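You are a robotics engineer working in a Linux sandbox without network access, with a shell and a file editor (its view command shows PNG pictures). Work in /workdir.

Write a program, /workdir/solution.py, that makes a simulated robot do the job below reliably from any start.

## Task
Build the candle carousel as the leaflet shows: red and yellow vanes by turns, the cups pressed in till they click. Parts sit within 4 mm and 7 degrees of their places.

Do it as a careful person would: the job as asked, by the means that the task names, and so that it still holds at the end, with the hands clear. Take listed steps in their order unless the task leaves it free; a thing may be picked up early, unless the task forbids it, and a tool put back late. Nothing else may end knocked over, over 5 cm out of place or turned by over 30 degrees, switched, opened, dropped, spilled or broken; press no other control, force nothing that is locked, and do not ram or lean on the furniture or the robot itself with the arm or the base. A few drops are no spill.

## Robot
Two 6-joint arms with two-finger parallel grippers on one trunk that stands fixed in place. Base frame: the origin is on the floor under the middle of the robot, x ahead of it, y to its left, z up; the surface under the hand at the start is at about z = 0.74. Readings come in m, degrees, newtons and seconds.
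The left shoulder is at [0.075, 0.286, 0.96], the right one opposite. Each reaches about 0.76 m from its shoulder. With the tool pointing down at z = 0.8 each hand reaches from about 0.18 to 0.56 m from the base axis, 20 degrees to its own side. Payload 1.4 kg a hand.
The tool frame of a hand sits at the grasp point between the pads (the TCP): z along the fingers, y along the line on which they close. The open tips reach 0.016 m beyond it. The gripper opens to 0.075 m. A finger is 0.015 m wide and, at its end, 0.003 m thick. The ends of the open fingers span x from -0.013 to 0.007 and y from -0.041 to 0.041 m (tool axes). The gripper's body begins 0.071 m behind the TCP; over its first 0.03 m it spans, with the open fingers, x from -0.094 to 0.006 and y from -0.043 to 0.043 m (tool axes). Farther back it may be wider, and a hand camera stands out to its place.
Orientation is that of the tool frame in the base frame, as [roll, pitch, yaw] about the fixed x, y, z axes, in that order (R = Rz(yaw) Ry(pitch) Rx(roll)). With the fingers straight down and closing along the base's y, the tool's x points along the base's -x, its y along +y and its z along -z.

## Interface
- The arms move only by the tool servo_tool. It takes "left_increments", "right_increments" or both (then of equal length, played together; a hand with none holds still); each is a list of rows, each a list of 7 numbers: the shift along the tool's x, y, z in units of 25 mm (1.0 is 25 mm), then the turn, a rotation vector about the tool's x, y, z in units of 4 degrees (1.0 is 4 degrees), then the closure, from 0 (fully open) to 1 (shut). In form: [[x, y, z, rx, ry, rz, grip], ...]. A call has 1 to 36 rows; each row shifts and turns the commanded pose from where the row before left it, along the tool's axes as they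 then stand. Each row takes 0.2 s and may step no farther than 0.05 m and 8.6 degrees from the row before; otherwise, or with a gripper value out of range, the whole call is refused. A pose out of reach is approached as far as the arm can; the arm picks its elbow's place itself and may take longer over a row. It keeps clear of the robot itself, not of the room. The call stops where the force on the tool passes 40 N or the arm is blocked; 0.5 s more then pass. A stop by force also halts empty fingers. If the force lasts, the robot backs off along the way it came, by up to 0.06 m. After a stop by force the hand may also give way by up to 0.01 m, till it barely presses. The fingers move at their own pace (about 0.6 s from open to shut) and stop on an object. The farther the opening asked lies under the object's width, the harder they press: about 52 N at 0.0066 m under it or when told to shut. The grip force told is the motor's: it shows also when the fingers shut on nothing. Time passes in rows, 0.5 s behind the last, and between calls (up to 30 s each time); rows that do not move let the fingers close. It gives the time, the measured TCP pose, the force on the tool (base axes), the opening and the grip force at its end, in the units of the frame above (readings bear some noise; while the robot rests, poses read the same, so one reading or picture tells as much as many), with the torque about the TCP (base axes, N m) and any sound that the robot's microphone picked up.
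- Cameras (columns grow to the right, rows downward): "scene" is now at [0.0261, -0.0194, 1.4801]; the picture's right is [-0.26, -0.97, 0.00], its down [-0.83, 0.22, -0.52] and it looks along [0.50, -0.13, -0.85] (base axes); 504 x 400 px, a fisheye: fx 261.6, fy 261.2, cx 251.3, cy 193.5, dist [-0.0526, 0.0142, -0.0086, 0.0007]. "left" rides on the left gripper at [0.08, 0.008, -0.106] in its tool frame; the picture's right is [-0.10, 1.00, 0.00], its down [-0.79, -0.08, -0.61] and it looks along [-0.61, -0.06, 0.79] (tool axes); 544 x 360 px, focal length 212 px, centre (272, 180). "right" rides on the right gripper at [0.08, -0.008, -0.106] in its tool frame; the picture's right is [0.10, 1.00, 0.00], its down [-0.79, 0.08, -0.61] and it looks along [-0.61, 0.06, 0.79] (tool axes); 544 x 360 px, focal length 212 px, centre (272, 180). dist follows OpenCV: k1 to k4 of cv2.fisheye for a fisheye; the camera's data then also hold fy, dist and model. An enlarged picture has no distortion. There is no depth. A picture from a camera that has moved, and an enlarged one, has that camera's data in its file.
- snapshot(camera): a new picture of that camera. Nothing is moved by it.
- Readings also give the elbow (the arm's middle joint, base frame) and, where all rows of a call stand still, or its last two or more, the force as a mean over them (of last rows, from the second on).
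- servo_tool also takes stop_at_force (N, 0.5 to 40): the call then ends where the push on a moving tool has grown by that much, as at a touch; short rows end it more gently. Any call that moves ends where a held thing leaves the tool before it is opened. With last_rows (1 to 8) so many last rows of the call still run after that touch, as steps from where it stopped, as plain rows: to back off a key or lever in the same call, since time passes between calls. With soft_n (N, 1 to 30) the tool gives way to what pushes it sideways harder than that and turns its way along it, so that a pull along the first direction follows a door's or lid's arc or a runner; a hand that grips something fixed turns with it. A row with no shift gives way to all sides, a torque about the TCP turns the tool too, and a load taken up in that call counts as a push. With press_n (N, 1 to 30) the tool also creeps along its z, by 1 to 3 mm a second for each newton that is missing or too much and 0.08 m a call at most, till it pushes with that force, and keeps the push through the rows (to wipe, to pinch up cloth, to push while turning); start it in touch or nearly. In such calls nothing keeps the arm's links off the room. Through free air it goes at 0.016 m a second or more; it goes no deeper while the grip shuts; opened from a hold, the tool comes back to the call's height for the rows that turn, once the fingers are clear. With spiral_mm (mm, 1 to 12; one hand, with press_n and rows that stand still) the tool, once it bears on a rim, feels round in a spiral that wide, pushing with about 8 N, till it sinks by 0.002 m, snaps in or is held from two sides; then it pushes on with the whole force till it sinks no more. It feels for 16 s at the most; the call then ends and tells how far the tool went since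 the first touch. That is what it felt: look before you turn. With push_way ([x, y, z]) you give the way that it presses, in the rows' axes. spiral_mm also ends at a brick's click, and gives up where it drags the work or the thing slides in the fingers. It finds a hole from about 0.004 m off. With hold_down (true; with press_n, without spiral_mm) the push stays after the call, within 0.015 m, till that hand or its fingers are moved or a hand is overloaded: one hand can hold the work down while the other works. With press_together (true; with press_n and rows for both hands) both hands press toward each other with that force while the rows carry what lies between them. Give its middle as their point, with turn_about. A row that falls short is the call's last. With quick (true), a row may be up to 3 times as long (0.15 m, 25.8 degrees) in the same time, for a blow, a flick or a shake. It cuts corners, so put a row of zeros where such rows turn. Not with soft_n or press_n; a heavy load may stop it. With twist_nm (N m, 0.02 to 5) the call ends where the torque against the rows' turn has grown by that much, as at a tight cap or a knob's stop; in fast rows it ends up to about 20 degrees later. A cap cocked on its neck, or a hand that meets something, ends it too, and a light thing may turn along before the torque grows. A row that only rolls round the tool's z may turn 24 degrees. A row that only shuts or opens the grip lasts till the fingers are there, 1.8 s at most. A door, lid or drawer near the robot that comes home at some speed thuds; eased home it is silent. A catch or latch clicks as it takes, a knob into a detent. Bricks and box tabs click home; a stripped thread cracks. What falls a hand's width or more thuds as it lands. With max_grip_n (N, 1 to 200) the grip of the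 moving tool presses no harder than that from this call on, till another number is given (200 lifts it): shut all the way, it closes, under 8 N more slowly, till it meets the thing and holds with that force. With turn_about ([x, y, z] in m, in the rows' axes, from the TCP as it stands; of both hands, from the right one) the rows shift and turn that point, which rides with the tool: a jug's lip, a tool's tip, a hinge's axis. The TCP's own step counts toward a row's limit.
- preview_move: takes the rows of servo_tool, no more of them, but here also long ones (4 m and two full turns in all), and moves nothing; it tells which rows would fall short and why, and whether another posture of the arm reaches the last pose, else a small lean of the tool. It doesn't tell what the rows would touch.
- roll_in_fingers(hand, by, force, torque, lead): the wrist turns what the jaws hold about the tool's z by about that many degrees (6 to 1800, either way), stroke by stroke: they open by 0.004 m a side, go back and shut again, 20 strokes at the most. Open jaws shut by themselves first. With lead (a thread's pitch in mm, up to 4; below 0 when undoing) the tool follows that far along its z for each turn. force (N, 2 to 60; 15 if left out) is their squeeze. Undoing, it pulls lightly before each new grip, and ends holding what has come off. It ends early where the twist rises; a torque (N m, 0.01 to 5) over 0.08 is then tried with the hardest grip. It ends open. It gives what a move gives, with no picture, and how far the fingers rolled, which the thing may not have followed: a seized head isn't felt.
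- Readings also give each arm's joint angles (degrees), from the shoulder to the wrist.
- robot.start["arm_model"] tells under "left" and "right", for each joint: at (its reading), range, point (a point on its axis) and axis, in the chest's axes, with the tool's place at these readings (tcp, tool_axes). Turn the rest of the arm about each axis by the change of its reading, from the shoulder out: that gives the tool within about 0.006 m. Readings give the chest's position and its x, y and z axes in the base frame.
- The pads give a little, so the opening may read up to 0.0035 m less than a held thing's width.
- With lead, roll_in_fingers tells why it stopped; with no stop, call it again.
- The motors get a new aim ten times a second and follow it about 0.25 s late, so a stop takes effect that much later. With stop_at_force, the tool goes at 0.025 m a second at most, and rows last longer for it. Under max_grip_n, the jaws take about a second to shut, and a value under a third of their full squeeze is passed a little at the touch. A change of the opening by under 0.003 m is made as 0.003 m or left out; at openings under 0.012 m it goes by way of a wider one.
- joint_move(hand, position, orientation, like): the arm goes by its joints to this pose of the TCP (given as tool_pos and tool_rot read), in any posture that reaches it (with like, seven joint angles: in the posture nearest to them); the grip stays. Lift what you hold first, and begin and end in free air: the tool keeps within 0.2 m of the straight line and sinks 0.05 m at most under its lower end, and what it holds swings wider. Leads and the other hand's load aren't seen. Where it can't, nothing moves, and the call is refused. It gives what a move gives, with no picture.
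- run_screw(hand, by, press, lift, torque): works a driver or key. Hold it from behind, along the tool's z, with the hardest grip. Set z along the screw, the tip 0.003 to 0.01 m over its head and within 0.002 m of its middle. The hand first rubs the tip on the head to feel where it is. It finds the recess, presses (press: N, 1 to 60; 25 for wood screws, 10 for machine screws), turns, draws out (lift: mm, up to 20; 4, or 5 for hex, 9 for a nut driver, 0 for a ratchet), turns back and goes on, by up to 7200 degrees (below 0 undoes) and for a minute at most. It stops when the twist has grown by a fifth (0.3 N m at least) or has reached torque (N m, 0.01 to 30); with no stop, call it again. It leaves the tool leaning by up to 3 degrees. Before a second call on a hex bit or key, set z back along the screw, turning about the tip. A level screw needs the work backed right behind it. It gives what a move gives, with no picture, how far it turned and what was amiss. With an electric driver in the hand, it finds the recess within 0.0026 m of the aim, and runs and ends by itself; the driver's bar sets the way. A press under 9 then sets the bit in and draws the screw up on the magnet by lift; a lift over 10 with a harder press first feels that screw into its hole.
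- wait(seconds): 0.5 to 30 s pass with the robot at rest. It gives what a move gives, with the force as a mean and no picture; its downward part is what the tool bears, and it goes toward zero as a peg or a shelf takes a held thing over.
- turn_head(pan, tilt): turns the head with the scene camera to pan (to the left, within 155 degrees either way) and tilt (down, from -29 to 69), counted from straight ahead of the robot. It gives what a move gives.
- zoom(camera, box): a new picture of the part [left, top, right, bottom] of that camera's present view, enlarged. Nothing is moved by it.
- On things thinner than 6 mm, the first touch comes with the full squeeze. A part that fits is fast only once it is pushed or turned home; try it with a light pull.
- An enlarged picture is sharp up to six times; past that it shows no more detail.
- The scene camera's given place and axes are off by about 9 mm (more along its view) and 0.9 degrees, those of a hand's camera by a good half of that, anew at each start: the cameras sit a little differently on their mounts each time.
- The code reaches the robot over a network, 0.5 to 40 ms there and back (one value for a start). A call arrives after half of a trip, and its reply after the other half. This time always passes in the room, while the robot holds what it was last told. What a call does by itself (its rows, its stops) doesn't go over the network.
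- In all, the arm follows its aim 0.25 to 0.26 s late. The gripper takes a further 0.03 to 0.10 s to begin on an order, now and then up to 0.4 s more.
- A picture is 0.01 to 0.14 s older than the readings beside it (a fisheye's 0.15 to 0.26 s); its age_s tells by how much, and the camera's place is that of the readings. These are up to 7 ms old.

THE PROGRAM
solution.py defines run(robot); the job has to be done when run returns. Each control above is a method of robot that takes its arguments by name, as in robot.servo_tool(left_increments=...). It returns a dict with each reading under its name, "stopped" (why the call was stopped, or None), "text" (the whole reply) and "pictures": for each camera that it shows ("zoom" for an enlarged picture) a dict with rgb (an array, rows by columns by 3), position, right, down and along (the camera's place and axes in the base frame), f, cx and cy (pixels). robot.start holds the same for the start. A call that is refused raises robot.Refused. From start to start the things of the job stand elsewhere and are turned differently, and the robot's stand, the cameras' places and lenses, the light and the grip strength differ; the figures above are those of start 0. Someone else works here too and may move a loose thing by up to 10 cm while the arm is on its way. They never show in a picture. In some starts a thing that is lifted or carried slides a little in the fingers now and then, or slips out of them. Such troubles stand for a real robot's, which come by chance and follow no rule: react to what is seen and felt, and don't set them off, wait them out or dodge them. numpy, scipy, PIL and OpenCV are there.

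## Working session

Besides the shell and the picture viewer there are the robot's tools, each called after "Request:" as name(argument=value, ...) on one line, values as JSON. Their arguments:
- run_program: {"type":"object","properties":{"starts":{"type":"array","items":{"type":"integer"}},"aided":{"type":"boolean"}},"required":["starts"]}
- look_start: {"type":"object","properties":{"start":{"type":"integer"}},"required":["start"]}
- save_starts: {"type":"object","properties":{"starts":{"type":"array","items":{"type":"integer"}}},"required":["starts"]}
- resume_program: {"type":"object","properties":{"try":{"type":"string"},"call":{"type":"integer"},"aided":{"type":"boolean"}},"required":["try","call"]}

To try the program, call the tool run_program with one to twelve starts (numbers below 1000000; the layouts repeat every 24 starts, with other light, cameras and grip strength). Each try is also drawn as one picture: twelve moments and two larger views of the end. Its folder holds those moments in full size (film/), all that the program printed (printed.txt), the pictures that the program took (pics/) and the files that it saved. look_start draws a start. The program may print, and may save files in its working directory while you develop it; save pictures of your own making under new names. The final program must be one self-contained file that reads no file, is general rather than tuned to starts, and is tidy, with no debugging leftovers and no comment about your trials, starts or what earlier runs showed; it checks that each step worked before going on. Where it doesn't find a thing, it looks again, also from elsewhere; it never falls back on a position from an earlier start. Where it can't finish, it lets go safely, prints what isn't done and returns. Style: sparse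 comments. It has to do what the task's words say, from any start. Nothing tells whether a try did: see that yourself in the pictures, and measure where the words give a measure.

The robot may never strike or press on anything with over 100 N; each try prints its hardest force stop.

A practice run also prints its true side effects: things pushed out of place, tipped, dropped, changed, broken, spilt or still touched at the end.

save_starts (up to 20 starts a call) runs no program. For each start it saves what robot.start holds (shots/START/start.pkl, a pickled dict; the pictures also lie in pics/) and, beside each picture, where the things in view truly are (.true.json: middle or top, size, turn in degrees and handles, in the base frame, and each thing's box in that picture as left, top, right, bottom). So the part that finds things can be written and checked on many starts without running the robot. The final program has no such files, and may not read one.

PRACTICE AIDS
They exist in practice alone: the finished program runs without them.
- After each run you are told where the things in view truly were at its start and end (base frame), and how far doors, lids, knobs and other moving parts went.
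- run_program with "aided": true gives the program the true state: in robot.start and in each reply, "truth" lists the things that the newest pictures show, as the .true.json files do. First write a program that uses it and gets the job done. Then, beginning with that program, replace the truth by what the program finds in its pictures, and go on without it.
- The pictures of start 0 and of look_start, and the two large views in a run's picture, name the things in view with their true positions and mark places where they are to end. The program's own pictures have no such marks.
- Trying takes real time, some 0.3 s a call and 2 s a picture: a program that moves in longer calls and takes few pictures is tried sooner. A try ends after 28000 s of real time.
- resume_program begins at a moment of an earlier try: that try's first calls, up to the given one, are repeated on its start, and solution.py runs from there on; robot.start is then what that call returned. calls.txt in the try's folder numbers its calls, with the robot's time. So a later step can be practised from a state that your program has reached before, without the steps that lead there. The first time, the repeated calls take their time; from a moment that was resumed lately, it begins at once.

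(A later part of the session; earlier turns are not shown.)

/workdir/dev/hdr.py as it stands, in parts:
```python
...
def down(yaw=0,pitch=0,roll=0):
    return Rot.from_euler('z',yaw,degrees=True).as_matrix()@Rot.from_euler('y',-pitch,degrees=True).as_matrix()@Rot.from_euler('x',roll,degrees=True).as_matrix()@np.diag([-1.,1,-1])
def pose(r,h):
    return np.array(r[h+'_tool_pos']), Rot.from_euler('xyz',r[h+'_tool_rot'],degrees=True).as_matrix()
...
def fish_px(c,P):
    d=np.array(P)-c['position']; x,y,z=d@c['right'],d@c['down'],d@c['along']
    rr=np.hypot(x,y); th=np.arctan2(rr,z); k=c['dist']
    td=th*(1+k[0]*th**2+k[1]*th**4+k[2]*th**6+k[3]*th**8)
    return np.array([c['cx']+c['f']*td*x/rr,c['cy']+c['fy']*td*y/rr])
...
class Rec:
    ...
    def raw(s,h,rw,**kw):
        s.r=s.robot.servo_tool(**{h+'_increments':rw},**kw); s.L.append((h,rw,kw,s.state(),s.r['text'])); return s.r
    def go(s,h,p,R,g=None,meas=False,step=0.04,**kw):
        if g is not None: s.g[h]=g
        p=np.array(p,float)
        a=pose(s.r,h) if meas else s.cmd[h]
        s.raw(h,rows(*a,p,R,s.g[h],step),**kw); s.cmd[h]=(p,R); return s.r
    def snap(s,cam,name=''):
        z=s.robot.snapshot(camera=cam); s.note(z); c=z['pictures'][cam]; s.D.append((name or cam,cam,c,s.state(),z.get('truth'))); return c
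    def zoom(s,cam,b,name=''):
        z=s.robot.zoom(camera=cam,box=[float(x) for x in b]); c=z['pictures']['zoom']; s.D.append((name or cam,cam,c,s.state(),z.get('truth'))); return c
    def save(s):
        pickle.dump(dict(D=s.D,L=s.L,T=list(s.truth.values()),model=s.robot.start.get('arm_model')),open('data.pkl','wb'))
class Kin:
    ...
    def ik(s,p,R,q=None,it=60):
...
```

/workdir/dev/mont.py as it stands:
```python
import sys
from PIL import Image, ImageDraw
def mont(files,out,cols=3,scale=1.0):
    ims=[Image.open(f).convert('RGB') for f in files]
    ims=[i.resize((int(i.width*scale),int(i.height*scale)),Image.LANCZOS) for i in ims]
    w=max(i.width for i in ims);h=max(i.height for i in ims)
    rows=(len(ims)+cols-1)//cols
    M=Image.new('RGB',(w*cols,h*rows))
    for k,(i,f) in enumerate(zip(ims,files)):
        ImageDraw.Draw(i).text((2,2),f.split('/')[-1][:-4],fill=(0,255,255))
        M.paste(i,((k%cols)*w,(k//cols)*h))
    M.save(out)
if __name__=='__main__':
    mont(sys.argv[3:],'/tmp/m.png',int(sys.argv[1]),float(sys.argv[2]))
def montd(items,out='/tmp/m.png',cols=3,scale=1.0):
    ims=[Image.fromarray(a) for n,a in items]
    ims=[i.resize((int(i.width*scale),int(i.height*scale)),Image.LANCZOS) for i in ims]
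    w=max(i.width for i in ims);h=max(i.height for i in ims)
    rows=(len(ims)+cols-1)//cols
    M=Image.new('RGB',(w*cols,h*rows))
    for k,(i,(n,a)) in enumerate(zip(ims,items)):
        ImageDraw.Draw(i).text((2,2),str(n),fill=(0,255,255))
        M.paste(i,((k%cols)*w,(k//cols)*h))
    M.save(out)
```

View /tmp/m.png

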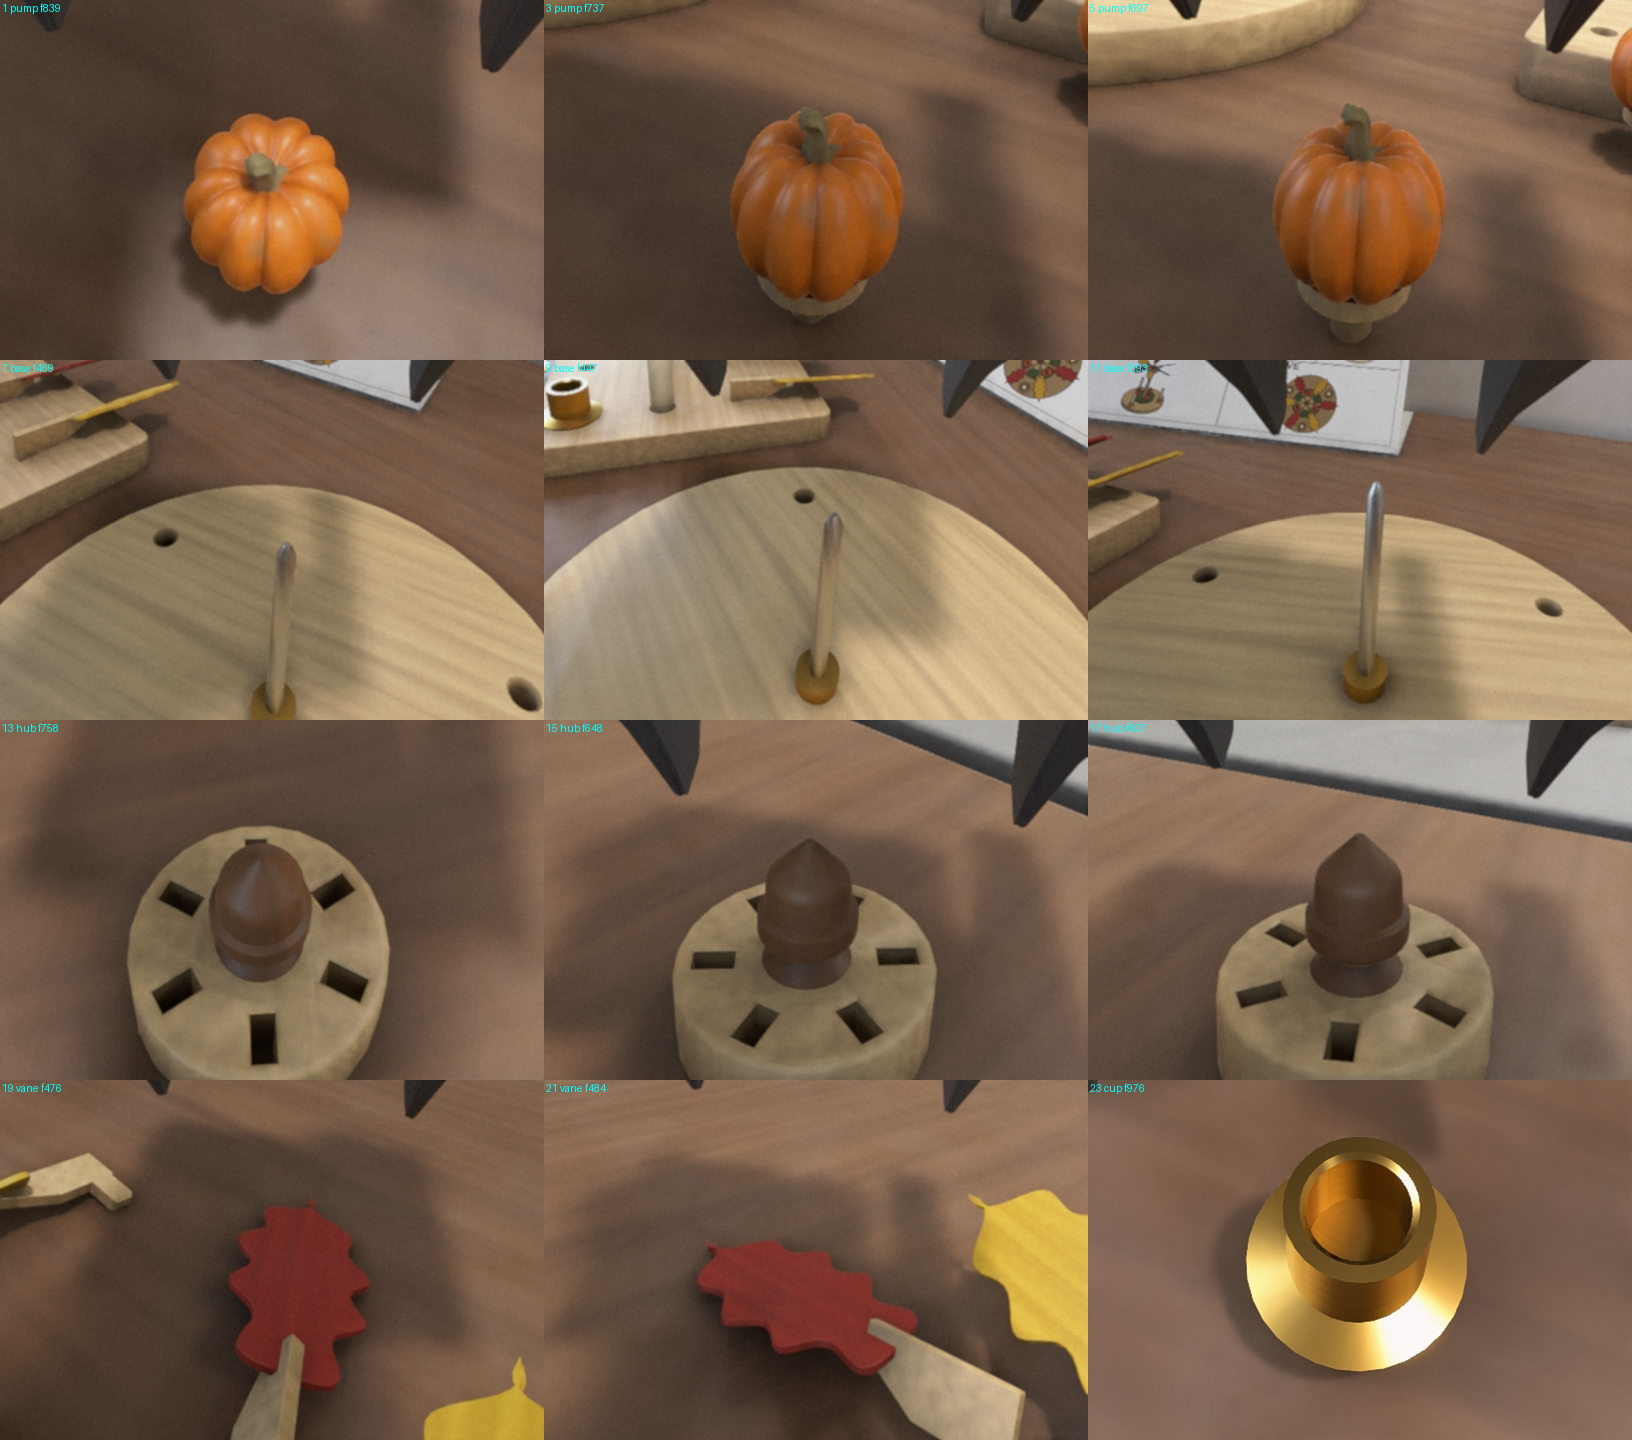

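View /tmp/m2.png

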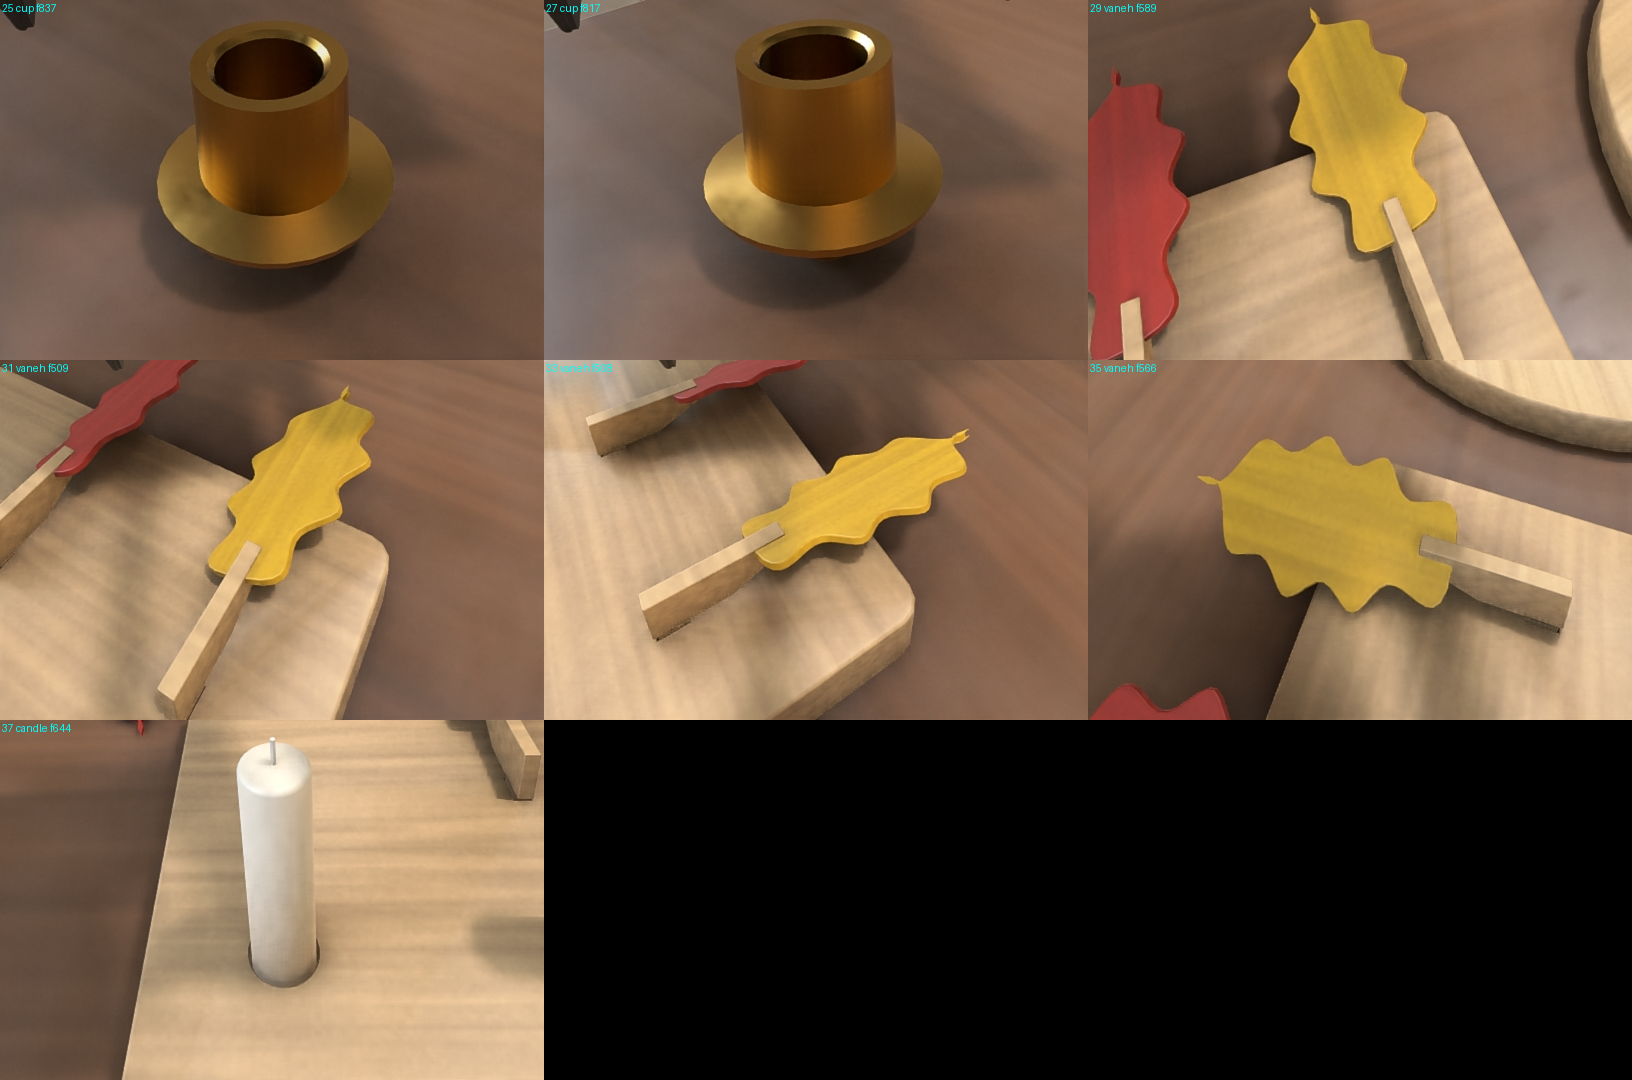

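```bash
cd /workdir
mkdir -p src; cat > src/a_geom.py <<'EOF'
"""Builds the candle carousel: turntable, pumpkins, cups, candles, hub, red vanes, yellow vanes."""
import itertools

import cv2
import numpy as np
from scipy.spatial import ConvexHull
from scipy.spatial.transform import Rotation

MM = 1e-3
TABLE_Z = 0.74
UP = np.array([0.0, 0.0, 1.0])
HANDS = ("left", "right")


# ---------------------------------------------------------------- rigid motions

def unit(v):
    v = np.asarray(v, float)
    return v / (np.linalg.norm(v, axis=-1, keepdims=True) + 1e-12)


def cross(a, b):
    a, b = np.asarray(a), np.asarray(b)
    return a[..., [1, 2, 0]] * b[..., [2, 0, 1]] - a[..., [2, 0, 1]] * b[..., [1, 2, 0]]


def skew(v):
    return np.array([[0, -v[2], v[1]], [v[2], 0, -v[0]], [-v[1], v[0], 0.0]])


def exp_rot(v):
    return cv2.Rodrigues(np.array(v, float))[0]


def log_rot(R):
    v = 0.5 * np.array([R[2, 1] - R[1, 2], R[0, 2] - R[2, 0], R[1, 0] - R[0, 1]])
    s, c = np.linalg.norm(v), 0.5 * (np.trace(R) - 1)
    if c < -0.9:
        return Rotation.from_matrix(R).as_rotvec()
    return v * (np.arctan2(s, c) / s if s > 1e-9 else 1.0)


def frame(p=(0, 0, 0), R=None):
    T = np.eye(4)
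    T[:3, 3] = p
    if R is not None:
        T[:3, :3] = R
    return T


def turn(axis, degrees):
    axis = np.eye(3)["xyz".index(axis)] if isinstance(axis, str) else unit(axis)
    return frame(R=exp_rot(axis * np.radians(degrees)))


def shift(x=0.0, y=0.0, z=0.0):
    return frame((x, y, z))


def inv(T):
    return frame(-T[:3, :3].T @ T[:3, 3], T[:3, :3].T)


def apply(T, P):
    return np.asarray(P) @ T[:3, :3].T + T[:3, 3]


def nudge(T, d):
    """T shifted by d[:3] and turned about its own origin by d[3:], both in the outer axes."""
    return frame(T[:3, 3] + d[:3], exp_rot(d[3:]) @ T[:3, :3])


def gap(A, B):
    """The nudge that takes B to A."""
    return np.concatenate([A[:3, 3] - B[:3, 3], log_rot(A[:3, :3] @ B[:3, :3].T)])


def angle(a, b):
    return float(np.degrees(np.arccos(np.clip(unit(a) @ unit(b), -1, 1))))


def swing(a, b):
    """The shortest rotation that takes direction a to direction b."""
    axis = cross(unit(a), unit(b))
    if np.linalg.norm(axis) < 1e-9:
        axis = cross(a, [0.48, 0.6, 0.64])
    return exp_rot(unit(axis) * np.radians(angle(a, b)))


def heading(v):
    return float(np.degrees(np.arctan2(v[1], v[0])))


def wrap(degrees, period=360.0):
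    return (degrees + period / 2) % period - period / 2


def spread(mm, degrees):
    """Information matrix of a pose known to so many mm and degrees."""
    s = np.concatenate([np.broadcast_to(mm, 3) * MM, np.radians(np.broadcast_to(degrees, 3))])
    return np.diag(1 / s ** 2)


# ---------------------------------------------------------------- solids

class Outline:
    """Signed distance to a plane polygon, from a table."""

    def __init__(self, polygon):
        self.lo = polygon.min(0) - 0.004
        self.hi = polygon.max(0) + 0.004
        self.cell = max(0.2 * MM, (self.hi - self.lo).max() / 700)
        mask = np.zeros(np.ceil((self.hi - self.lo) / self.cell).astype(int)[::-1] + 2, np.uint8)
        cv2.fillPoly(mask, [np.round((polygon - self.lo) / self.cell * 16).astype(np.int32)], 1, shift=4)
        self.table = self.cell * (cv2.distanceTransform(1 - mask, cv2.DIST_L2, 5)
                                  - cv2.distanceTransform(mask, cv2.DIST_L2, 5) + mask)

    def __call__(self, x, y):
        cx, cy = np.clip(x, self.lo[0], self.hi[0]), np.clip(y, self.lo[1], self.hi[1])
        d = self.table[((cy - self.lo[1]) / self.cell + 0.5).astype(int), ((cx - self.lo[0]) / self.cell + 0.5).astype(int)]
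        out = np.hypot(x - cx, y - cy)
        return np.where(out > 0, np.maximum(np.hypot(out, d), out + 0.004), d)


class Solid:
    """Vertices, and edges with the normals of their two faces; a sharp edge shows also inside the silhouette."""
    outline = None

    def finish(self, paint, vertices, edges, first, second, sharp, place=None):
        self.paint = paint
        self.place = np.eye(4) if place is None else place
        self.back = inv(self.place)
        R = self.place[:3, :3]
        self.vertices = apply(self.place, vertices)
        self.edges, self.sharp = np.array(edges), np.array(sharp, bool)
        self.first, self.second = np.array(first) @ R.T, np.array(second) @ R.T

    def seen_edges(self, eye):
        """Edges that face the eye, and for those on the silhouette the outward normal."""
        ray = eye - self.vertices[self.edges].mean(1)
        a, b = (self.first * ray).sum(1) > 0, (self.second * ray).sum(1) > 0
        keep = (a != b) | (self.sharp & a)
        return np.nonzero(keep)[0], ((self.first + self.second) * (a != b)[:, None])[keep]

    def skin(self, spacing):
        ends = self.vertices[self.edges]
        n = int(np.linalg.norm(ends[:, 1] - ends[:, 0], axis=1).max() / spacing * 2) + 2
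        t = np.linspace(0, 1, n)[:, None, None]
        P = (ends[:, 0] * (1 - t) + ends[:, 1] * t).reshape(-1, 3)
        return P[np.unique(np.round(P / spacing).astype(int), axis=0, return_index=True)[1]]


class Lathe(Solid):
    """A profile of (radius, height, sharp) in mm, from the axis below to the axis above."""

    def __init__(self, paint, profile, sides=48):
        profile = np.array(profile, float)
        self.profile = p = profile[:, :2] * MM
        step = np.diff(p, axis=0)
        normal = unit(np.c_[step[:, 1], -step[:, 0]])
        phi = np.arange(sides) * 2 * np.pi / sides

        def around(rz, at):
            return np.c_[rz[0] * np.cos(at), rz[0] * np.sin(at), np.full(sides, rz[1])]

        k, half = np.arange(sides), np.pi / sides
        edges, first, second, sharp = [], [], [], []
        for i in range(len(p) - 1):
            edges.append(np.c_[i * sides + k, (i + 1) * sides + k])
            first.append(around(normal[i], phi - half))
            second.append(around(normal[i], phi + half))
            sharp += [False] * sides
            if i:
                edges.append(np.c_[i * sides + k, i * sides + (k + 1) % sides])
                first.append(around(normal[i - 1], phi + half))
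                second.append(around(normal[i], phi + half))
                sharp += [profile[i, 2] > 0] * sides
        self.finish(paint, np.vstack([around(rz, phi) for rz in p]), np.vstack(edges), np.vstack(first),
                    np.vstack(second), sharp)

    def distance(self, P):
        if self.outline is None:
            self.outline = Outline(np.vstack([self.profile, self.profile[::-1] * [-1, 1]]))
        return self.outline(np.hypot(P[..., 0], P[..., 1]), P[..., 2])


class Plate(Solid):
    """An anticlockwise polygon in mm with a thickness, set at a place."""

    def __init__(self, paint, polygon, thickness, place=None, sharp=True):
        self.polygon = p = np.array(polygon, float) * MM
        self.half = thickness * MM / 2
        n = len(p)
        step = np.roll(p, -1, 0) - p
        side = unit(np.c_[step[:, 1], -step[:, 0], np.zeros(n)])
        before, top = np.roll(side, 1, 0), np.tile(UP, (n, 1))
        k = np.arange(n)
        corners = (side * before).sum(1) < 0.5
        self.finish(paint, np.vstack([np.c_[p, np.full(n, z)] for z in (-self.half, self.half)]),
                    np.vstack([np.c_[k, (k + 1) % n], n + np.c_[k, (k + 1) % n], np.c_[k, k + n]]),
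                    np.vstack([side, side, side]), np.vstack([-top, top, before]),
                    np.concatenate([np.full(2 * n, sharp), corners & sharp]), place)

    def distance(self, P):
        if self.outline is None:
            self.outline = Outline(self.polygon)
        P = apply(self.back, P)
        a, b = self.outline(P[..., 0], P[..., 1]), np.abs(P[..., 2]) - self.half
        return np.hypot(np.maximum(a, 0), np.maximum(b, 0)) + np.minimum(np.maximum(a, b), 0)


class Hull(Solid):
    """The convex hull of points in mm."""

    def __init__(self, paint, points):
        points = np.array(points, float) * MM
        hull = ConvexHull(points)
        self.planes = np.unique(hull.equations.round(6), axis=0)
        edges, first, second = [], [], []
        for i, (corners, others) in enumerate(zip(hull.simplices, hull.neighbors)):
            for c, j in enumerate(others):
                if j > i and hull.equations[i, :3] @ hull.equations[j, :3] < 0.99999:
                    edges.append(np.delete(corners, c))
                    first.append(hull.equations[i, :3])
                    second.append(hull.equations[j, :3])
        self.finish(paint, points, edges, first, second, [False] * len(edges))

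    def distance(self, P):
        return (P @ self.planes[:, :3].T + self.planes[:, 3]).max(-1)


class Mouths(Solid):
    """Rims of holes in a top face, as anticlockwise polygons in mm."""

    def __init__(self, polygons, z):
        n = len(polygons[0])
        k = np.arange(n)
        self.vertices = np.vstack([np.c_[p, np.full(n, z)] for p in polygons]) * MM
        self.edges = np.vstack([i * n + np.c_[k, (k + 1) % n] for i in range(len(polygons))])
        self.paint = "hole"

    def seen_edges(self, eye):
        keep = np.arange(len(self.edges) if eye[2] > self.vertices[0, 2] else 0)
        step = self.vertices[self.edges[keep, 1]] - self.vertices[self.edges[keep, 0]]
        return keep, cross(step, UP)


class Shape:
    def __init__(self, solids, mouths=()):
        self.solids = list(solids)
        self.drawn = self.solids + list(mouths)
        corners = np.vstack([s.vertices for s in self.solids])
        self.centre = (corners.min(0) + corners.max(0)) / 2
        self.radius = np.linalg.norm(corners - self.centre, axis=1).max()
        self.skins = {}

    def distance(self, P):
        return np.min([s.distance(P) for s in self.solids], axis=0)

    def skin(self, spacing):
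        if spacing not in self.skins:
            self.skins[spacing] = np.vstack([s.skin(spacing) for s in self.solids])
        return self.skins[spacing]

    def blocks(self, eye, P, skip=1.5 * MM, depth=0.25 * MM):
        """Which points are hidden from the eye by this shape."""
        length = np.linalg.norm(eye - P, axis=1)
        ray = (eye - P) / length[:, None]
        mid = ((self.centre - P) * ray).sum(1)
        half = np.sqrt(np.maximum(self.radius ** 2 - ((self.centre - P) ** 2).sum(1) + mid ** 2, 0))
        t, end = np.maximum(mid - half, skip), np.minimum(mid + half, length)
        hidden = np.zeros(len(P), bool)
        live = np.nonzero(t < end)[0]
        for step in range(40):
            if not len(live):
                break
            d = self.distance(P[live] + ray[live] * t[live, None])
            hidden[live[d < -depth]] = True
            t[live] += np.maximum(d, (0.8 + 0.06 * step) * MM)
            live = live[(d >= -depth) & (t[live] < end[live])]
        return hidden


def circle(x, y, r, sides=24):
    phi = np.arange(sides) * 2 * np.pi / sides
    return np.c_[x + r * np.cos(phi), y + r * np.sin(phi)]


def oblong(x, y, length, width):
    return np.array([[-1, -1], [1, -1], [1, 1], [-1, 1]]) * [length / 2, width / 2] + [x, y]


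def ring_of(polygon, count):
    return [polygon @ turn("z", 360 * i / count)[:2, :2].T for i in range(count)]


def box(xs, ys, zs):
    return list(itertools.product(xs, ys, zs))
EOF
cat > dev/tools.py <<'EOF'
import sys,pickle,glob,os
sys.path.insert(0,'/workdir/dev')
import numpy as np, cv2
from mont import montd
np.set_printoptions(precision=2,suppress=True,linewidth=170)
def load(ns,upto='z'):
    for f in sorted(glob.glob('/workdir/src/*.py')):
        if os.path.basename(f)[0]<=upto: exec(compile(open(f).read(),f,'exec'),ns)
def data(run): return pickle.load(open(glob.glob(f'/workdir/runs/{run}*/data.pkl')[0],'rb'))
EOF
python3 - <<'EOF'
import sys; sys.path.insert(0,'dev')
from tools import *
from basic import *
d=data('004_start0') if 0 else None
import json
from PIL import Image
c=json.load(open('runs/004_start0/pics/010_zoom.json'))
def back(c,u,v,z):
    r=np.array(c['along'])+np.array(c['right'])*(u-c['cx'])/c['f']+np.array(c['down'])*(v-c['cy'])/c['f']
    return (np.array(c['position'])+r*(z-c['position'][2])/r[2])*1000
H=np.array([back(c,*u,0.758) for u in ((164,237),(328,199),(290,347))]); m=H.mean(0); print(m,np.linalg.norm(H-m,axis=1),np.degrees(np.arctan2((H-m)[:,1],(H-m)[:,0])))
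print(back(c,133,262,.758),back(c,389,262,.758))
c=json.load(open('runs/004_start0/pics/011_zoom.json'))
H=np.array([back(c,*u,0.75) for u in ((226,328),(196,369),(260,382))]); m=H.mean(0); print(m,np.linalg.norm(H-m,axis=1),np.degrees(np.arctan2((H-m)[:,1],(H-m)[:,0])))
print([back(c,*u,0.756) for u in ((49,216),(107,216),(55,255),(115,255),(174,256),(26,196),(183,196),(196,272),(36,274))])
c=json.load(open('runs/004_start0/pics/009_zoom.json'))
print([back(c,*u,0.76) for u in ((364,250),(343,328),(405,328),(349,210),(311,349),(497,350),(352,287))])
EOF
```

```text
[466.56  -4.   758.  ] [95.85 95.64 96.06] [  75.47  -44.32 -164.32]
[462.62 116.56 758.  ] [ 462.4  -125.33  758.  ]
[ 328.73 -413.91  750.  ] [41.27 41.53 40.93] [ -13.81  106.94 -133.11]
[array([ 528.6 , -231.38,  756.  ]), array([ 528.53, -308.22,  756.  ]), array([ 468.2 , -230.59,  756.  ]), array([ 468.13, -307.2 ,  756.  ]), array([ 466.58, -382.18,  756.  ]), array([ 561.4 , -204.88,  756.  ]), array([ 561.21, -417.  ,  756.  ]), array([ 443.07, -404.21,  756.  ]), array([ 440.37, -202.73,  756.  ])]
[array([473.9 , 348.67, 760.  ]), array([363.59, 349.99, 760.  ]), array([363.53, 275.33, 760.  ]), array([537.08, 382.55, 760.  ]), array([336.48, 381.46, 760.  ]), array([335.01, 161.43, 760.  ]), array([419.61, 351.86, 760.  ])]
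```

```bash
cd /workdir; cat > src/c_fit.py <<'EOF'


# ---------------------------------------------------------------- fitting shapes to pictures

class Picture:
    """A picture without distortion; `told` is the camera's pose as the robot gives it."""

    def __init__(self, data, gains=(1, 1, 1)):
        self.rgb = cv2.GaussianBlur(np.asarray(data["rgb"], np.float32), (0, 0), 0.8) * np.float32(gains)
        self.f, self.centre = data["f"], np.array([data["cx"], data["cy"]]) - 0.5
        self.size = np.array(self.rgb.shape[1::-1])
        self.told = camera_pose(data)

    def project(self, P):
        return P[..., :2] / np.maximum(P[..., 2:], 1e-3) * self.f + self.centre

    def ray(self, u):
        u = (np.asarray(u, float) - self.centre) / self.f
        return unit(np.concatenate([u, np.ones(u.shape[:-1] + (1,))], -1))

    def holds(self, u, margin=3):
        return ((u > margin) & (u < self.size - 1 - margin)).all(-1)

    def sample(self, u, image=None):
        u = np.float32(u)
        return cv2.remap(self.rgb if image is None else image, u[..., 0], u[..., 1], cv2.INTER_LINEAR,
                         borderMode=cv2.BORDER_REPLICATE)


def camera_pose(data):
    axes = np.array([data["right"], data["down"], data["along"]], float).T
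    return frame(data["position"], Rotation.from_matrix(axes).as_matrix())


class Guess:
    """A pose being estimated, with what was known of it before; without that it is fixed."""

    def __init__(self, pose, known=None, prior=None):
        self.pose, self.known = pose.copy(), known
        self.prior = pose.copy() if prior is None else prior
        self.covariance = np.zeros((6, 6))


class Sight:
    """One shape in one picture; `screens` are the shapes that may hide it, each with its Guess."""

    def __init__(self, picture, camera, shape, body, screens=(), count=220):
        self.picture, self.camera, self.shape, self.body = picture, camera, shape, body
        self.screens, self.count = screens, count
        self.points = np.zeros((0, 3))
        self.score = 0.0

    def relative(self):
        return inv(self.camera.pose) @ self.body.pose

    def trace(self):
        """Spreads points over the edges that the camera should see."""
        pic, T = self.picture, self.relative()
        eye = inv(T)[:3, 3]
        ends, outward, solid, edge = [], [], [], []
        for i, s in enumerate(self.shape.drawn):
            keep, out = s.seen_edges(eye)
            ends.append(s.vertices[s.edges[keep]])
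            outward.append(out)
            solid.append(np.full(len(keep), i))
            edge.append(keep)
        ends, outward, solid, edge = (np.concatenate(x) for x in (ends, outward, solid, edge))
        seen = apply(T, ends)
        u = pic.project(seen)
        step = u[:, 1] - u[:, 0]
        usable = (seen[..., 2] > 0.02).all(1) & (u.max(1) > 0).all(1) & (u.min(1) < pic.size).all(1)
        length = np.linalg.norm(step, axis=1) * usable
        weight = length * np.array([3.0 if s.paint == "hole" else 1.0 for s in self.shape.drawn])[solid]
        total = np.cumsum(weight)
        self.spacing = max(2.0, total[-1] / self.count)
        at = np.arange(self.spacing / 2, total[-1], self.spacing)
        k = np.searchsorted(total, at)
        t = (1 - (total[k] - at) / weight[k])[:, None]
        P = ends[k, 0] * (1 - t) + ends[k, 1] * t
        keep = pic.holds(pic.project(apply(T, P)))
        keep[keep] = ~self.shape.blocks(eye, P[keep])
        self.unscreened = int(keep.sum())
        world = apply(self.body.pose, P)
        for shape, guess in self.screens:
            back = inv(guess.pose)
            keep[keep] = ~shape.blocks(apply(back, self.camera.pose[:3, 3]), apply(back, world[keep]), 0.5 * MM, -0.8 * MM)
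        k, self.points, self.along = k[keep], P[keep], t[keep]
        self.solid, self.edge = solid[k], edge[k]
        normal = unit(step[k][:, ::-1] * [1, -1])
        self.pixels = pic.project(apply(T, self.points))
        side = ((pic.project(apply(T, self.points + 1e-4 * outward[k])) - self.pixels) * normal).sum(1)
        self.normal = normal * np.where(side < 0, -1, 1)[:, None]
        self.rim = np.abs(outward[k]).sum(1) > 0

    def strength(self, reach):
        """How much each place along each point's normal looks like that point's edge."""
        steps = np.arange(-reach - 3, reach + 4)
        line = self.pixels[:, None] + self.normal[:, None] * steps[:, None]
        aside = 1.5 * self.normal[:, None, ::-1] * [1, -1]
        colour = (self.picture.sample(line - aside) + self.picture.sample(line) + self.picture.sample(line + aside)) / 3
        slope = (colour[:, 4:-2] - colour[:, 2:-4]) / 2
        grey = slope.mean(-1)
        size = np.sqrt(grey ** 2 + 2 * ((slope - grey[..., None]) ** 2).sum(-1))
        inner, outer = colour[:, :-6], colour[:, 6:]
        contrast = size / (1.5 + 0.012 * (inner + outer).mean(-1))
        trust = np.ones_like(size)
        for i in np.unique(self.solid):
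            m = self.solid == i
            trust[m] = plausible(self.shape.drawn[i].paint, inner[m], outer[m], self.rim[m, None])
        return size, trust * contrast ** 2 / (1 + contrast ** 2)

    def match(self, reach):
        self.trace()
        if not len(self.points):
            return
        size, quality = self.strength(reach)
        a, b, c = size[:, :-2], size[:, 1:-1], size[:, 2:]
        quality = quality[:, 1:-1] * ((b >= a) & (b > c)) * (0.6 + 0.4 * b / (size.max(1, keepdims=True) + 1e-6))
        offset = np.arange(1 - reach, reach) + 0.5 * (a - c) / np.minimum(a - 2 * b + c, -1e-6)
        best = np.argsort(-quality, axis=1)[:, :4]
        self.quality = np.take_along_axis(quality, best, 1)
        self.offset = np.take_along_axis(offset, best, 1) * (self.quality > 0)

    def pull(self, sigma):
        """Residuals in pixels, their weights, and how they change with a nudge of the body or the camera."""
        X = apply(self.relative(), self.points)
        miss = self.offset - ((self.picture.project(X) - self.pixels) * self.normal).sum(1)[:, None]
        like = self.quality * np.exp(-0.5 * (miss / sigma) ** 2)
        total = like.sum(1) + 1e-9
        self.support = (self.quality * np.exp(-0.5 * (miss / 1.5) ** 2)).max(1)
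        self.score = float(self.support.mean())
        scale = self.picture.f / X[:, 2]
        grad = np.c_[self.normal, -(self.normal * X[:, :2]).sum(1) / X[:, 2]] * scale[:, None]
        grad = grad @ self.camera.pose[:3, :3].T
        lever = self.points @ self.body.pose[:3, :3].T
        sight = X @ self.camera.pose[:3, :3].T
        noise = 0.6 ** 2 + (0.15 * MM * scale) ** 2 + (0.25 * sigma) ** 2
        weight = total / (total + 0.15) / noise * min(1.0, 50 / len(X), self.spacing / 8)
        return (like * miss).sum(1) / total, weight, np.c_[grad, cross(lever, grad)], -np.c_[grad, cross(sight, grad)]


def adjust(sights, reaches=(12, 6, 4)):
    """Moves the free poses until the shapes' edges lie on the pictures' edges."""
    free = list({id(g): g for s in sights for g in (s.camera, s.body) if g.known is not None}.values())
    slot = {id(g): slice(6 * i, 6 * i + 6) for i, g in enumerate(free)}
    for reach in reaches:
        for s in sights:
            s.match(reach)
            s.score = 0.0
        for sigma in np.maximum(1.0, reach * np.array([0.5, 0.35, 0.25, 0.2])):
            H, b = np.zeros((6 * len(free),) * 2), np.zeros(6 * len(free))
            for g in free:
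                H[slot[id(g)], slot[id(g)]] += g.known
                b[slot[id(g)]] += g.known @ gap(g.prior, g.pose)
            for s in sights:
                if len(s.points):
                    residual, weight, by_body, by_camera = s.pull(sigma)
                    J = np.zeros((len(residual), len(b)))
                    for g, part in ((s.body, by_body), (s.camera, by_camera)):
                        if g.known is not None:
                            J[:, slot[id(g)]] += part
                    H += J.T @ (J * weight[:, None])
                    b += J.T @ (residual * weight)
            covariance = np.linalg.inv(H)
            step = covariance @ b
            for g in free:
                g.pose = nudge(g.pose, step[slot[id(g)]])
                g.covariance = covariance[slot[id(g)], slot[id(g)]]


def slide(sight, reach):
    """The shift in pixels that best lays the shape's edges on the picture, by trying all up to `reach`."""
    sight.trace()
    if len(sight.points) < 10:
        return np.zeros(2)
    pic = sight.picture
    shrink = max(1, int(np.ceil(reach / 16)))
    small = cv2.GaussianBlur(pic.rgb, (0, 0), 0.7 * shrink)
    ticks = np.arange(-reach, reach + 1, shrink)
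    shifts = np.stack(np.meshgrid(ticks, ticks), -1).reshape(-1, 2)
    m = slice(None, None, max(1, len(sight.points) // 100))
    at = sight.pixels[m, None] + shifts
    out = sight.normal[m, None] * (1 + shrink)
    inner, outer = pic.sample(at - out, small), pic.sample(at + out, small)
    contrast = np.linalg.norm(inner - outer, axis=-1) / (12 + 0.12 * (inner + outer).mean(-1))
    quality = contrast ** 2 / (1 + contrast ** 2)
    solid, rim = sight.solid[m], sight.rim[m]
    for i in np.unique(solid):
        k = solid == i
        quality[k] *= plausible(sight.shape.drawn[i].paint, inner[k], outer[k], rim[k, None])
    total = np.where(pic.holds(at), quality, 0.2).mean(0) * (1 - 0.05 * (shifts ** 2).sum(1) / reach ** 2)
    return shifts[np.argmax(total)].astype(float)


def snap_to(sight, reach, mover):
    """Moves the body or the camera across the line of sight by the best shift."""
    du = slide(sight, reach)
    if len(sight.points):
        depth = apply(sight.relative(), sight.points)[:, 2].mean()
        d = sight.camera.pose[:3, :2] @ du * depth / sight.picture.f
        mover.pose = shift(*(d if mover is sight.body else -d)) @ mover.pose
EOF
cat > src/b_parts.py <<'EOF'


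def plausible(paint, inner, outer, rim):
    if paint == "hole":
        return (inner.sum(-1) < outer.sum(-1)) * 1.0
    return np.ones(inner.shape[:2])
EOF
cat >> dev/tools.py <<'EOF'
def overlay(sights,scale=1,flip=False,crop=False):
    im=np.clip(sights[0].picture.rgb,0,255).astype(np.uint8); im=cv2.resize(im,None,fx=scale,fy=scale,interpolation=cv2.INTER_CUBIC)
    for s in sights:
        s.match(4)
        if not len(s.points): continue
        s.pull(1.0)
        for u,q in zip(s.pixels,s.support):
            cv2.circle(im,tuple(np.round(((u+0.5)*scale-0.5)*16).astype(int).tolist()),14,(0,255,0) if q>0.3 else (0,80,255),-1,cv2.LINE_AA,4)
    if crop:
        u=np.vstack([s.pixels for s in sights if len(s.points)])*scale; a=np.maximum(u.min(0)-20,0).astype(int); b=(u.max(0)+20).astype(int); im=im[a[1]:b[1],a[0]:b[0]]
    return im[::-1,::-1].copy() if flip else im
EOF
cat dev/hdr.py > solution.py; cat >> solution.py <<'EOF'
def run(robot):
    s=Rec(robot); K={h:Kin(robot.start['arm_model'][h]) for h in ('left','right')}
    rng=np.random.default_rng(int(robot.start['left_tool_pos'][0]*1e4))
    B=np.array([t['centre'] for t in s.truth.values() if 'base' in t['name']][0]); B[2]=0.76
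    s.go('left',[0.2,0.55,1.0],down(60,10)); s.go('right',[0.2,-0.6,1.04],down(-60,20))
    robot.turn_head(pan=0,tilt=58); c=s.snap('scene'); u=fish_px(c,B); s.zoom('scene',[u[0]-45,u[1]-45,u[0]+45,u[1]+45],'base')
    for h in ('right','left'):
        sh=np.array([0.06,0.3 if h=='left' else -0.3]); az0=np.degrees(np.arctan2(*(B[:2]-sh)[::-1]))
        s.go(h,[0.4,sh[1]*0.6,1.02],down(az0,35))
        n=0
        while n<14:
            R=down(az0+rng.uniform(-45,45),rng.uniform(0,55))@Rot.from_euler('z',rng.uniform(-70,70),degrees=True).as_matrix()
            p=B+[rng.uniform(-.12,.1),rng.uniform(-.12,.12),rng.uniform(0.13,0.26)]
            q,e=K[h].ik(p,R,[0,30,90,60,90,0])
            if e>1e-4 or (q<K[h].rng[:,0]+5).any() or (q>K[h].rng[:,1]-5).any(): continue
            cp=p+R@[0.08,0,-0.106]; X=(B-cp)@R
            if cp[2]<0.9 or cp[1]<-0.24: continue
            cam=np.array([X[1],X@[-.79,0,-.61],X@[-.61,0,.79]]); u=cam[:2]/cam[2]*212
            if cam[2]<0 or abs(u[0])>150 or not -130<u[1]<-20: continue
            s.go(h,p,R); s.raw(h,[[0]*7]*2); s.snap(h,'base'); n+=1
        s.go(h,[0.4,sh[1]*0.6,1.02],down(az0,35))
        s.go(h,[0.2,sh[1]*1.9,1.04],down(sh[1]*200,20))
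    s.save()
EOF
```

```text
(no output)
```

Request:
run_program(starts=[0,3,6], aided=true)

```text
start 0: the program ran to its end; ended at 125 s after 95 calls; force stops 0; side effects: none; picture: runs/009_start0/film.png
truly, at the start (base frame, m): carousel base middle [0.453, 0.001, 0.789], turned -74.0 degrees; carousel turntable middle [0.32, -0.41, 0.836], turned 138.0 degrees; peg pumpkin middle [0.412, -0.248, 0.765], turned -86.0 degrees; slim candle middle [0.402, 0.355, 0.787], turned -90.0 degrees; peg pumpkin middle [0.326, -0.275, 0.765], turned -177.0 degrees; slim candle middle [0.402, 0.28, 0.787], turned -90.0 degrees; peg pumpkin middle [0.308, -0.197, 0.765], turned 26.0 degrees; slim candle middle [0.402, 0.205, 0.787], turned -90.0 degrees; fan hub middle [0.548, -0.479, 0.764], turned -73.0 degrees; red leaf vane middle [0.57, 0.422, 0.747], turned -168.0 degrees; yellow leaf vane middle [0.508, 0.205, 0.767], turned 0.0 degrees; red leaf vane middle [0.508, 0.28, 0.767], turned 0.0 degrees; yellow leaf vane middle [0.58, -0.21, 0.757], turned 179.0 degrees; red leaf vane middle [0.623, -0.311, 0.747], turned 23.0 degrees; yellow leaf vane middle [0.569, -0.375, 0.766], turned 0.0 degrees; candle cup middle [0.309, 0.453, 0.757], turned -99.0 degrees
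truly, at the end (base frame, m): carousel base middle [0.453, 0.001, 0.789], turned -74.0 degrees; carousel turntable middle [0.32, -0.41, 0.836], turned 138.0 degrees; peg pumpkin middle [0.412, -0.248, 0.765], turned -86.0 degrees; slim candle middle [0.402, 0.355, 0.787], turned -90.0 degrees; peg pumpkin middle [0.326, -0.275, 0.765], turned -177.0 degrees; slim candle middle [0.402, 0.28, 0.787], turned -90.0 degrees; peg pumpkin middle [0.308, -0.197, 0.765], turned 26.0 degrees; slim candle middle [0.402, 0.205, 0.787], turned -90.0 degrees; fan hub middle [0.548, -0.479, 0.764], turned -73.0 degrees; red leaf vane middle [0.57, 0.422, 0.747], turned -168.0 degrees; yellow leaf vane middle [0.508, 0.205, 0.767], turned 0.0 degrees; red leaf vane middle [0.508, 0.28, 0.767], turned 0.0 degrees; yellow leaf vane middle [0.58, -0.21, 0.757], turned 179.0 degrees; red leaf vane middle [0.623, -0.311, 0.747], turned 23.0 degrees; yellow leaf vane middle [0.569, -0.375, 0.766], turned 0.0 degrees; candle cup middle [0.309, 0.453, 0.757], turned -99.0 degrees

start 3: the program ran to its end; ended at 114 s after 95 calls; force stops 0; side effects: none; picture: runs/009_start3/film.png
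truly, at the start (base frame, m): carousel base middle [0.482, 0.086, 0.789], turned -59.0 degrees; carousel turntable middle [0.374, -0.323, 0.836], turned 85.0 degrees; peg pumpkin middle [0.718, -0.291, 0.765], turned 107.0 degrees; slim candle middle [0.452, 0.455, 0.787], turned -90.0 degrees; peg pumpkin middle [0.506, -0.361, 0.765], turned 105.0 degrees; slim candle middle [0.452, 0.38, 0.787], turned -90.0 degrees; peg pumpkin middle [0.397, -0.183, 0.765], turned -175.0 degrees; slim candle middle [0.452, 0.305, 0.787], turned -90.0 degrees; fan hub middle [0.319, -0.137, 0.764], turned 47.0 degrees; red leaf vane middle [0.505, 0.574, 0.747], turned 161.0 degrees; yellow leaf vane middle [0.558, 0.305, 0.767], turned 0.0 degrees; red leaf vane middle [0.558, 0.38, 0.767], turned 0.0 degrees; yellow leaf vane middle [0.619, -0.125, 0.766], turned 0.0 degrees; red leaf vane middle [0.619, -0.2, 0.766], turned 0.0 degrees; yellow leaf vane middle [0.638, -0.381, 0.747], turned 12.0 degrees; candle cup middle [0.328, 0.498, 0.757], turned -178.0 degrees
truly, at the end (base frame, m): carousel base middle [0.482, 0.086, 0.789], turned -59.0 degrees; carousel turntable middle [0.374, -0.323, 0.836], turned 85.0 degrees; peg pumpkin middle [0.718, -0.291, 0.765], turned 107.0 degrees; slim candle middle [0.452, 0.455, 0.787], turned -90.0 degrees; peg pumpkin middle [0.506, -0.361, 0.765], turned 105.0 degrees; slim candle middle [0.452, 0.38, 0.787], turned -90.0 degrees; peg pumpkin middle [0.397, -0.183, 0.765], turned -175.0 degrees; slim candle middle [0.452, 0.305, 0.787], turned -90.0 degrees; fan hub middle [0.319, -0.137, 0.764], turned 47.0 degrees; red leaf vane middle [0.505, 0.574, 0.747], turned 161.0 degrees; yellow leaf vane middle [0.558, 0.305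, 0.767], turned 0.0 degrees; red leaf vane middle [0.558, 0.38, 0.767], turned 0.0 degrees; yellow leaf vane middle [0.619, -0.125, 0.766], turned 0.0 degrees; red leaf vane middle [0.619, -0.2, 0.766], turned 0.0 degrees; yellow leaf vane middle [0.638, -0.381, 0.747], turned 12.0 degrees; candle cup middle [0.328, 0.498, 0.757], turned -178.0 degrees

start 6: the program ran to its end; ended at 112 s after 95 calls; force stops 0; side effects: none; picture: runs/009_start6/film.png
truly, at the start (base frame, m): carousel base middle [0.494, -0.006, 0.789], turned -77.0 degrees; carousel turntable middle [0.406, -0.489, 0.836], turned -69.0 degrees; peg pumpkin middle [0.339, -0.309, 0.765], turned 18.0 degrees; slim candle middle [0.467, 0.344, 0.787], turned -87.0 degrees; peg pumpkin middle [0.403, -0.366, 0.765], turned 145.0 degrees; slim candle middle [0.47, 0.269, 0.787], turned -87.0 degrees; peg pumpkin middle [0.429, -0.245, 0.754], turned -108.0 degrees; slim candle middle [0.473, 0.194, 0.787], turned -87.0 degrees; fan hub middle [0.365, -0.21, 0.764], turned -83.0 degrees; red leaf vane middle [0.545, 0.464, 0.747], turned -11.0 degrees; yellow leaf vane middle [0.579, 0.198, 0.767], turned 3.0 degrees; red leaf vane middle [0.576, 0.273, 0.767], turned 3.0 degrees; yellow leaf vane middle [0.772, -0.174, 0.747], turned 26.0 degrees; red leaf vane middle [0.607, -0.296, 0.766], turned -6.0 degrees; yellow leaf vane middle [0.713, -0.336, 0.747], turned -64.0 degrees; candle cup middle [0.354, 0.432, 0.757], turned 133.0 degrees
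truly, at the end (base frame, m): carousel base middle [0.494, -0.006, 0.789], turned -77.0 degrees; carousel turntable middle [0.406, -0.489, 0.836], turned -69.0 degrees; peg pumpkin middle [0.339, -0.309, 0.765], turned 18.0 degrees; slim candle middle [0.467, 0.344, 0.787], turned -87.0 degrees; peg pumpkin middle [0.403, -0.366, 0.765], turned 145.0 degrees; slim candle middle [0.47, 0.269, 0.787], turned -87.0 degrees; peg pumpkin middle [0.429, -0.245, 0.754], turned -108.0 degrees; slim candle middle [0.473, 0.194, 0.787], turned -87.0 degrees; fan hub middle [0.365, -0.21, 0.764], turned -83.0 degrees; red leaf vane middle [0.545, 0.464, 0.747], turned -11.0 degrees; yellow leaf vane middle [0.579, 0.198, 0.767], turned 3.0 degrees; red leaf vane middle [0.576, 0.273, 0.767], turned 3.0 degrees; yellow leaf vane middle [0.772, -0.174, 0.747], turned 26.0 degrees; red leaf vane middle [0.607, -0.296, 0.766], turned -6.0 degrees; yellow leaf vane middle [0.713, -0.336, 0.747], turned -64.0 degrees; candle cup middle [0.354, 0.432, 0.757], turned 133.0 degrees
```

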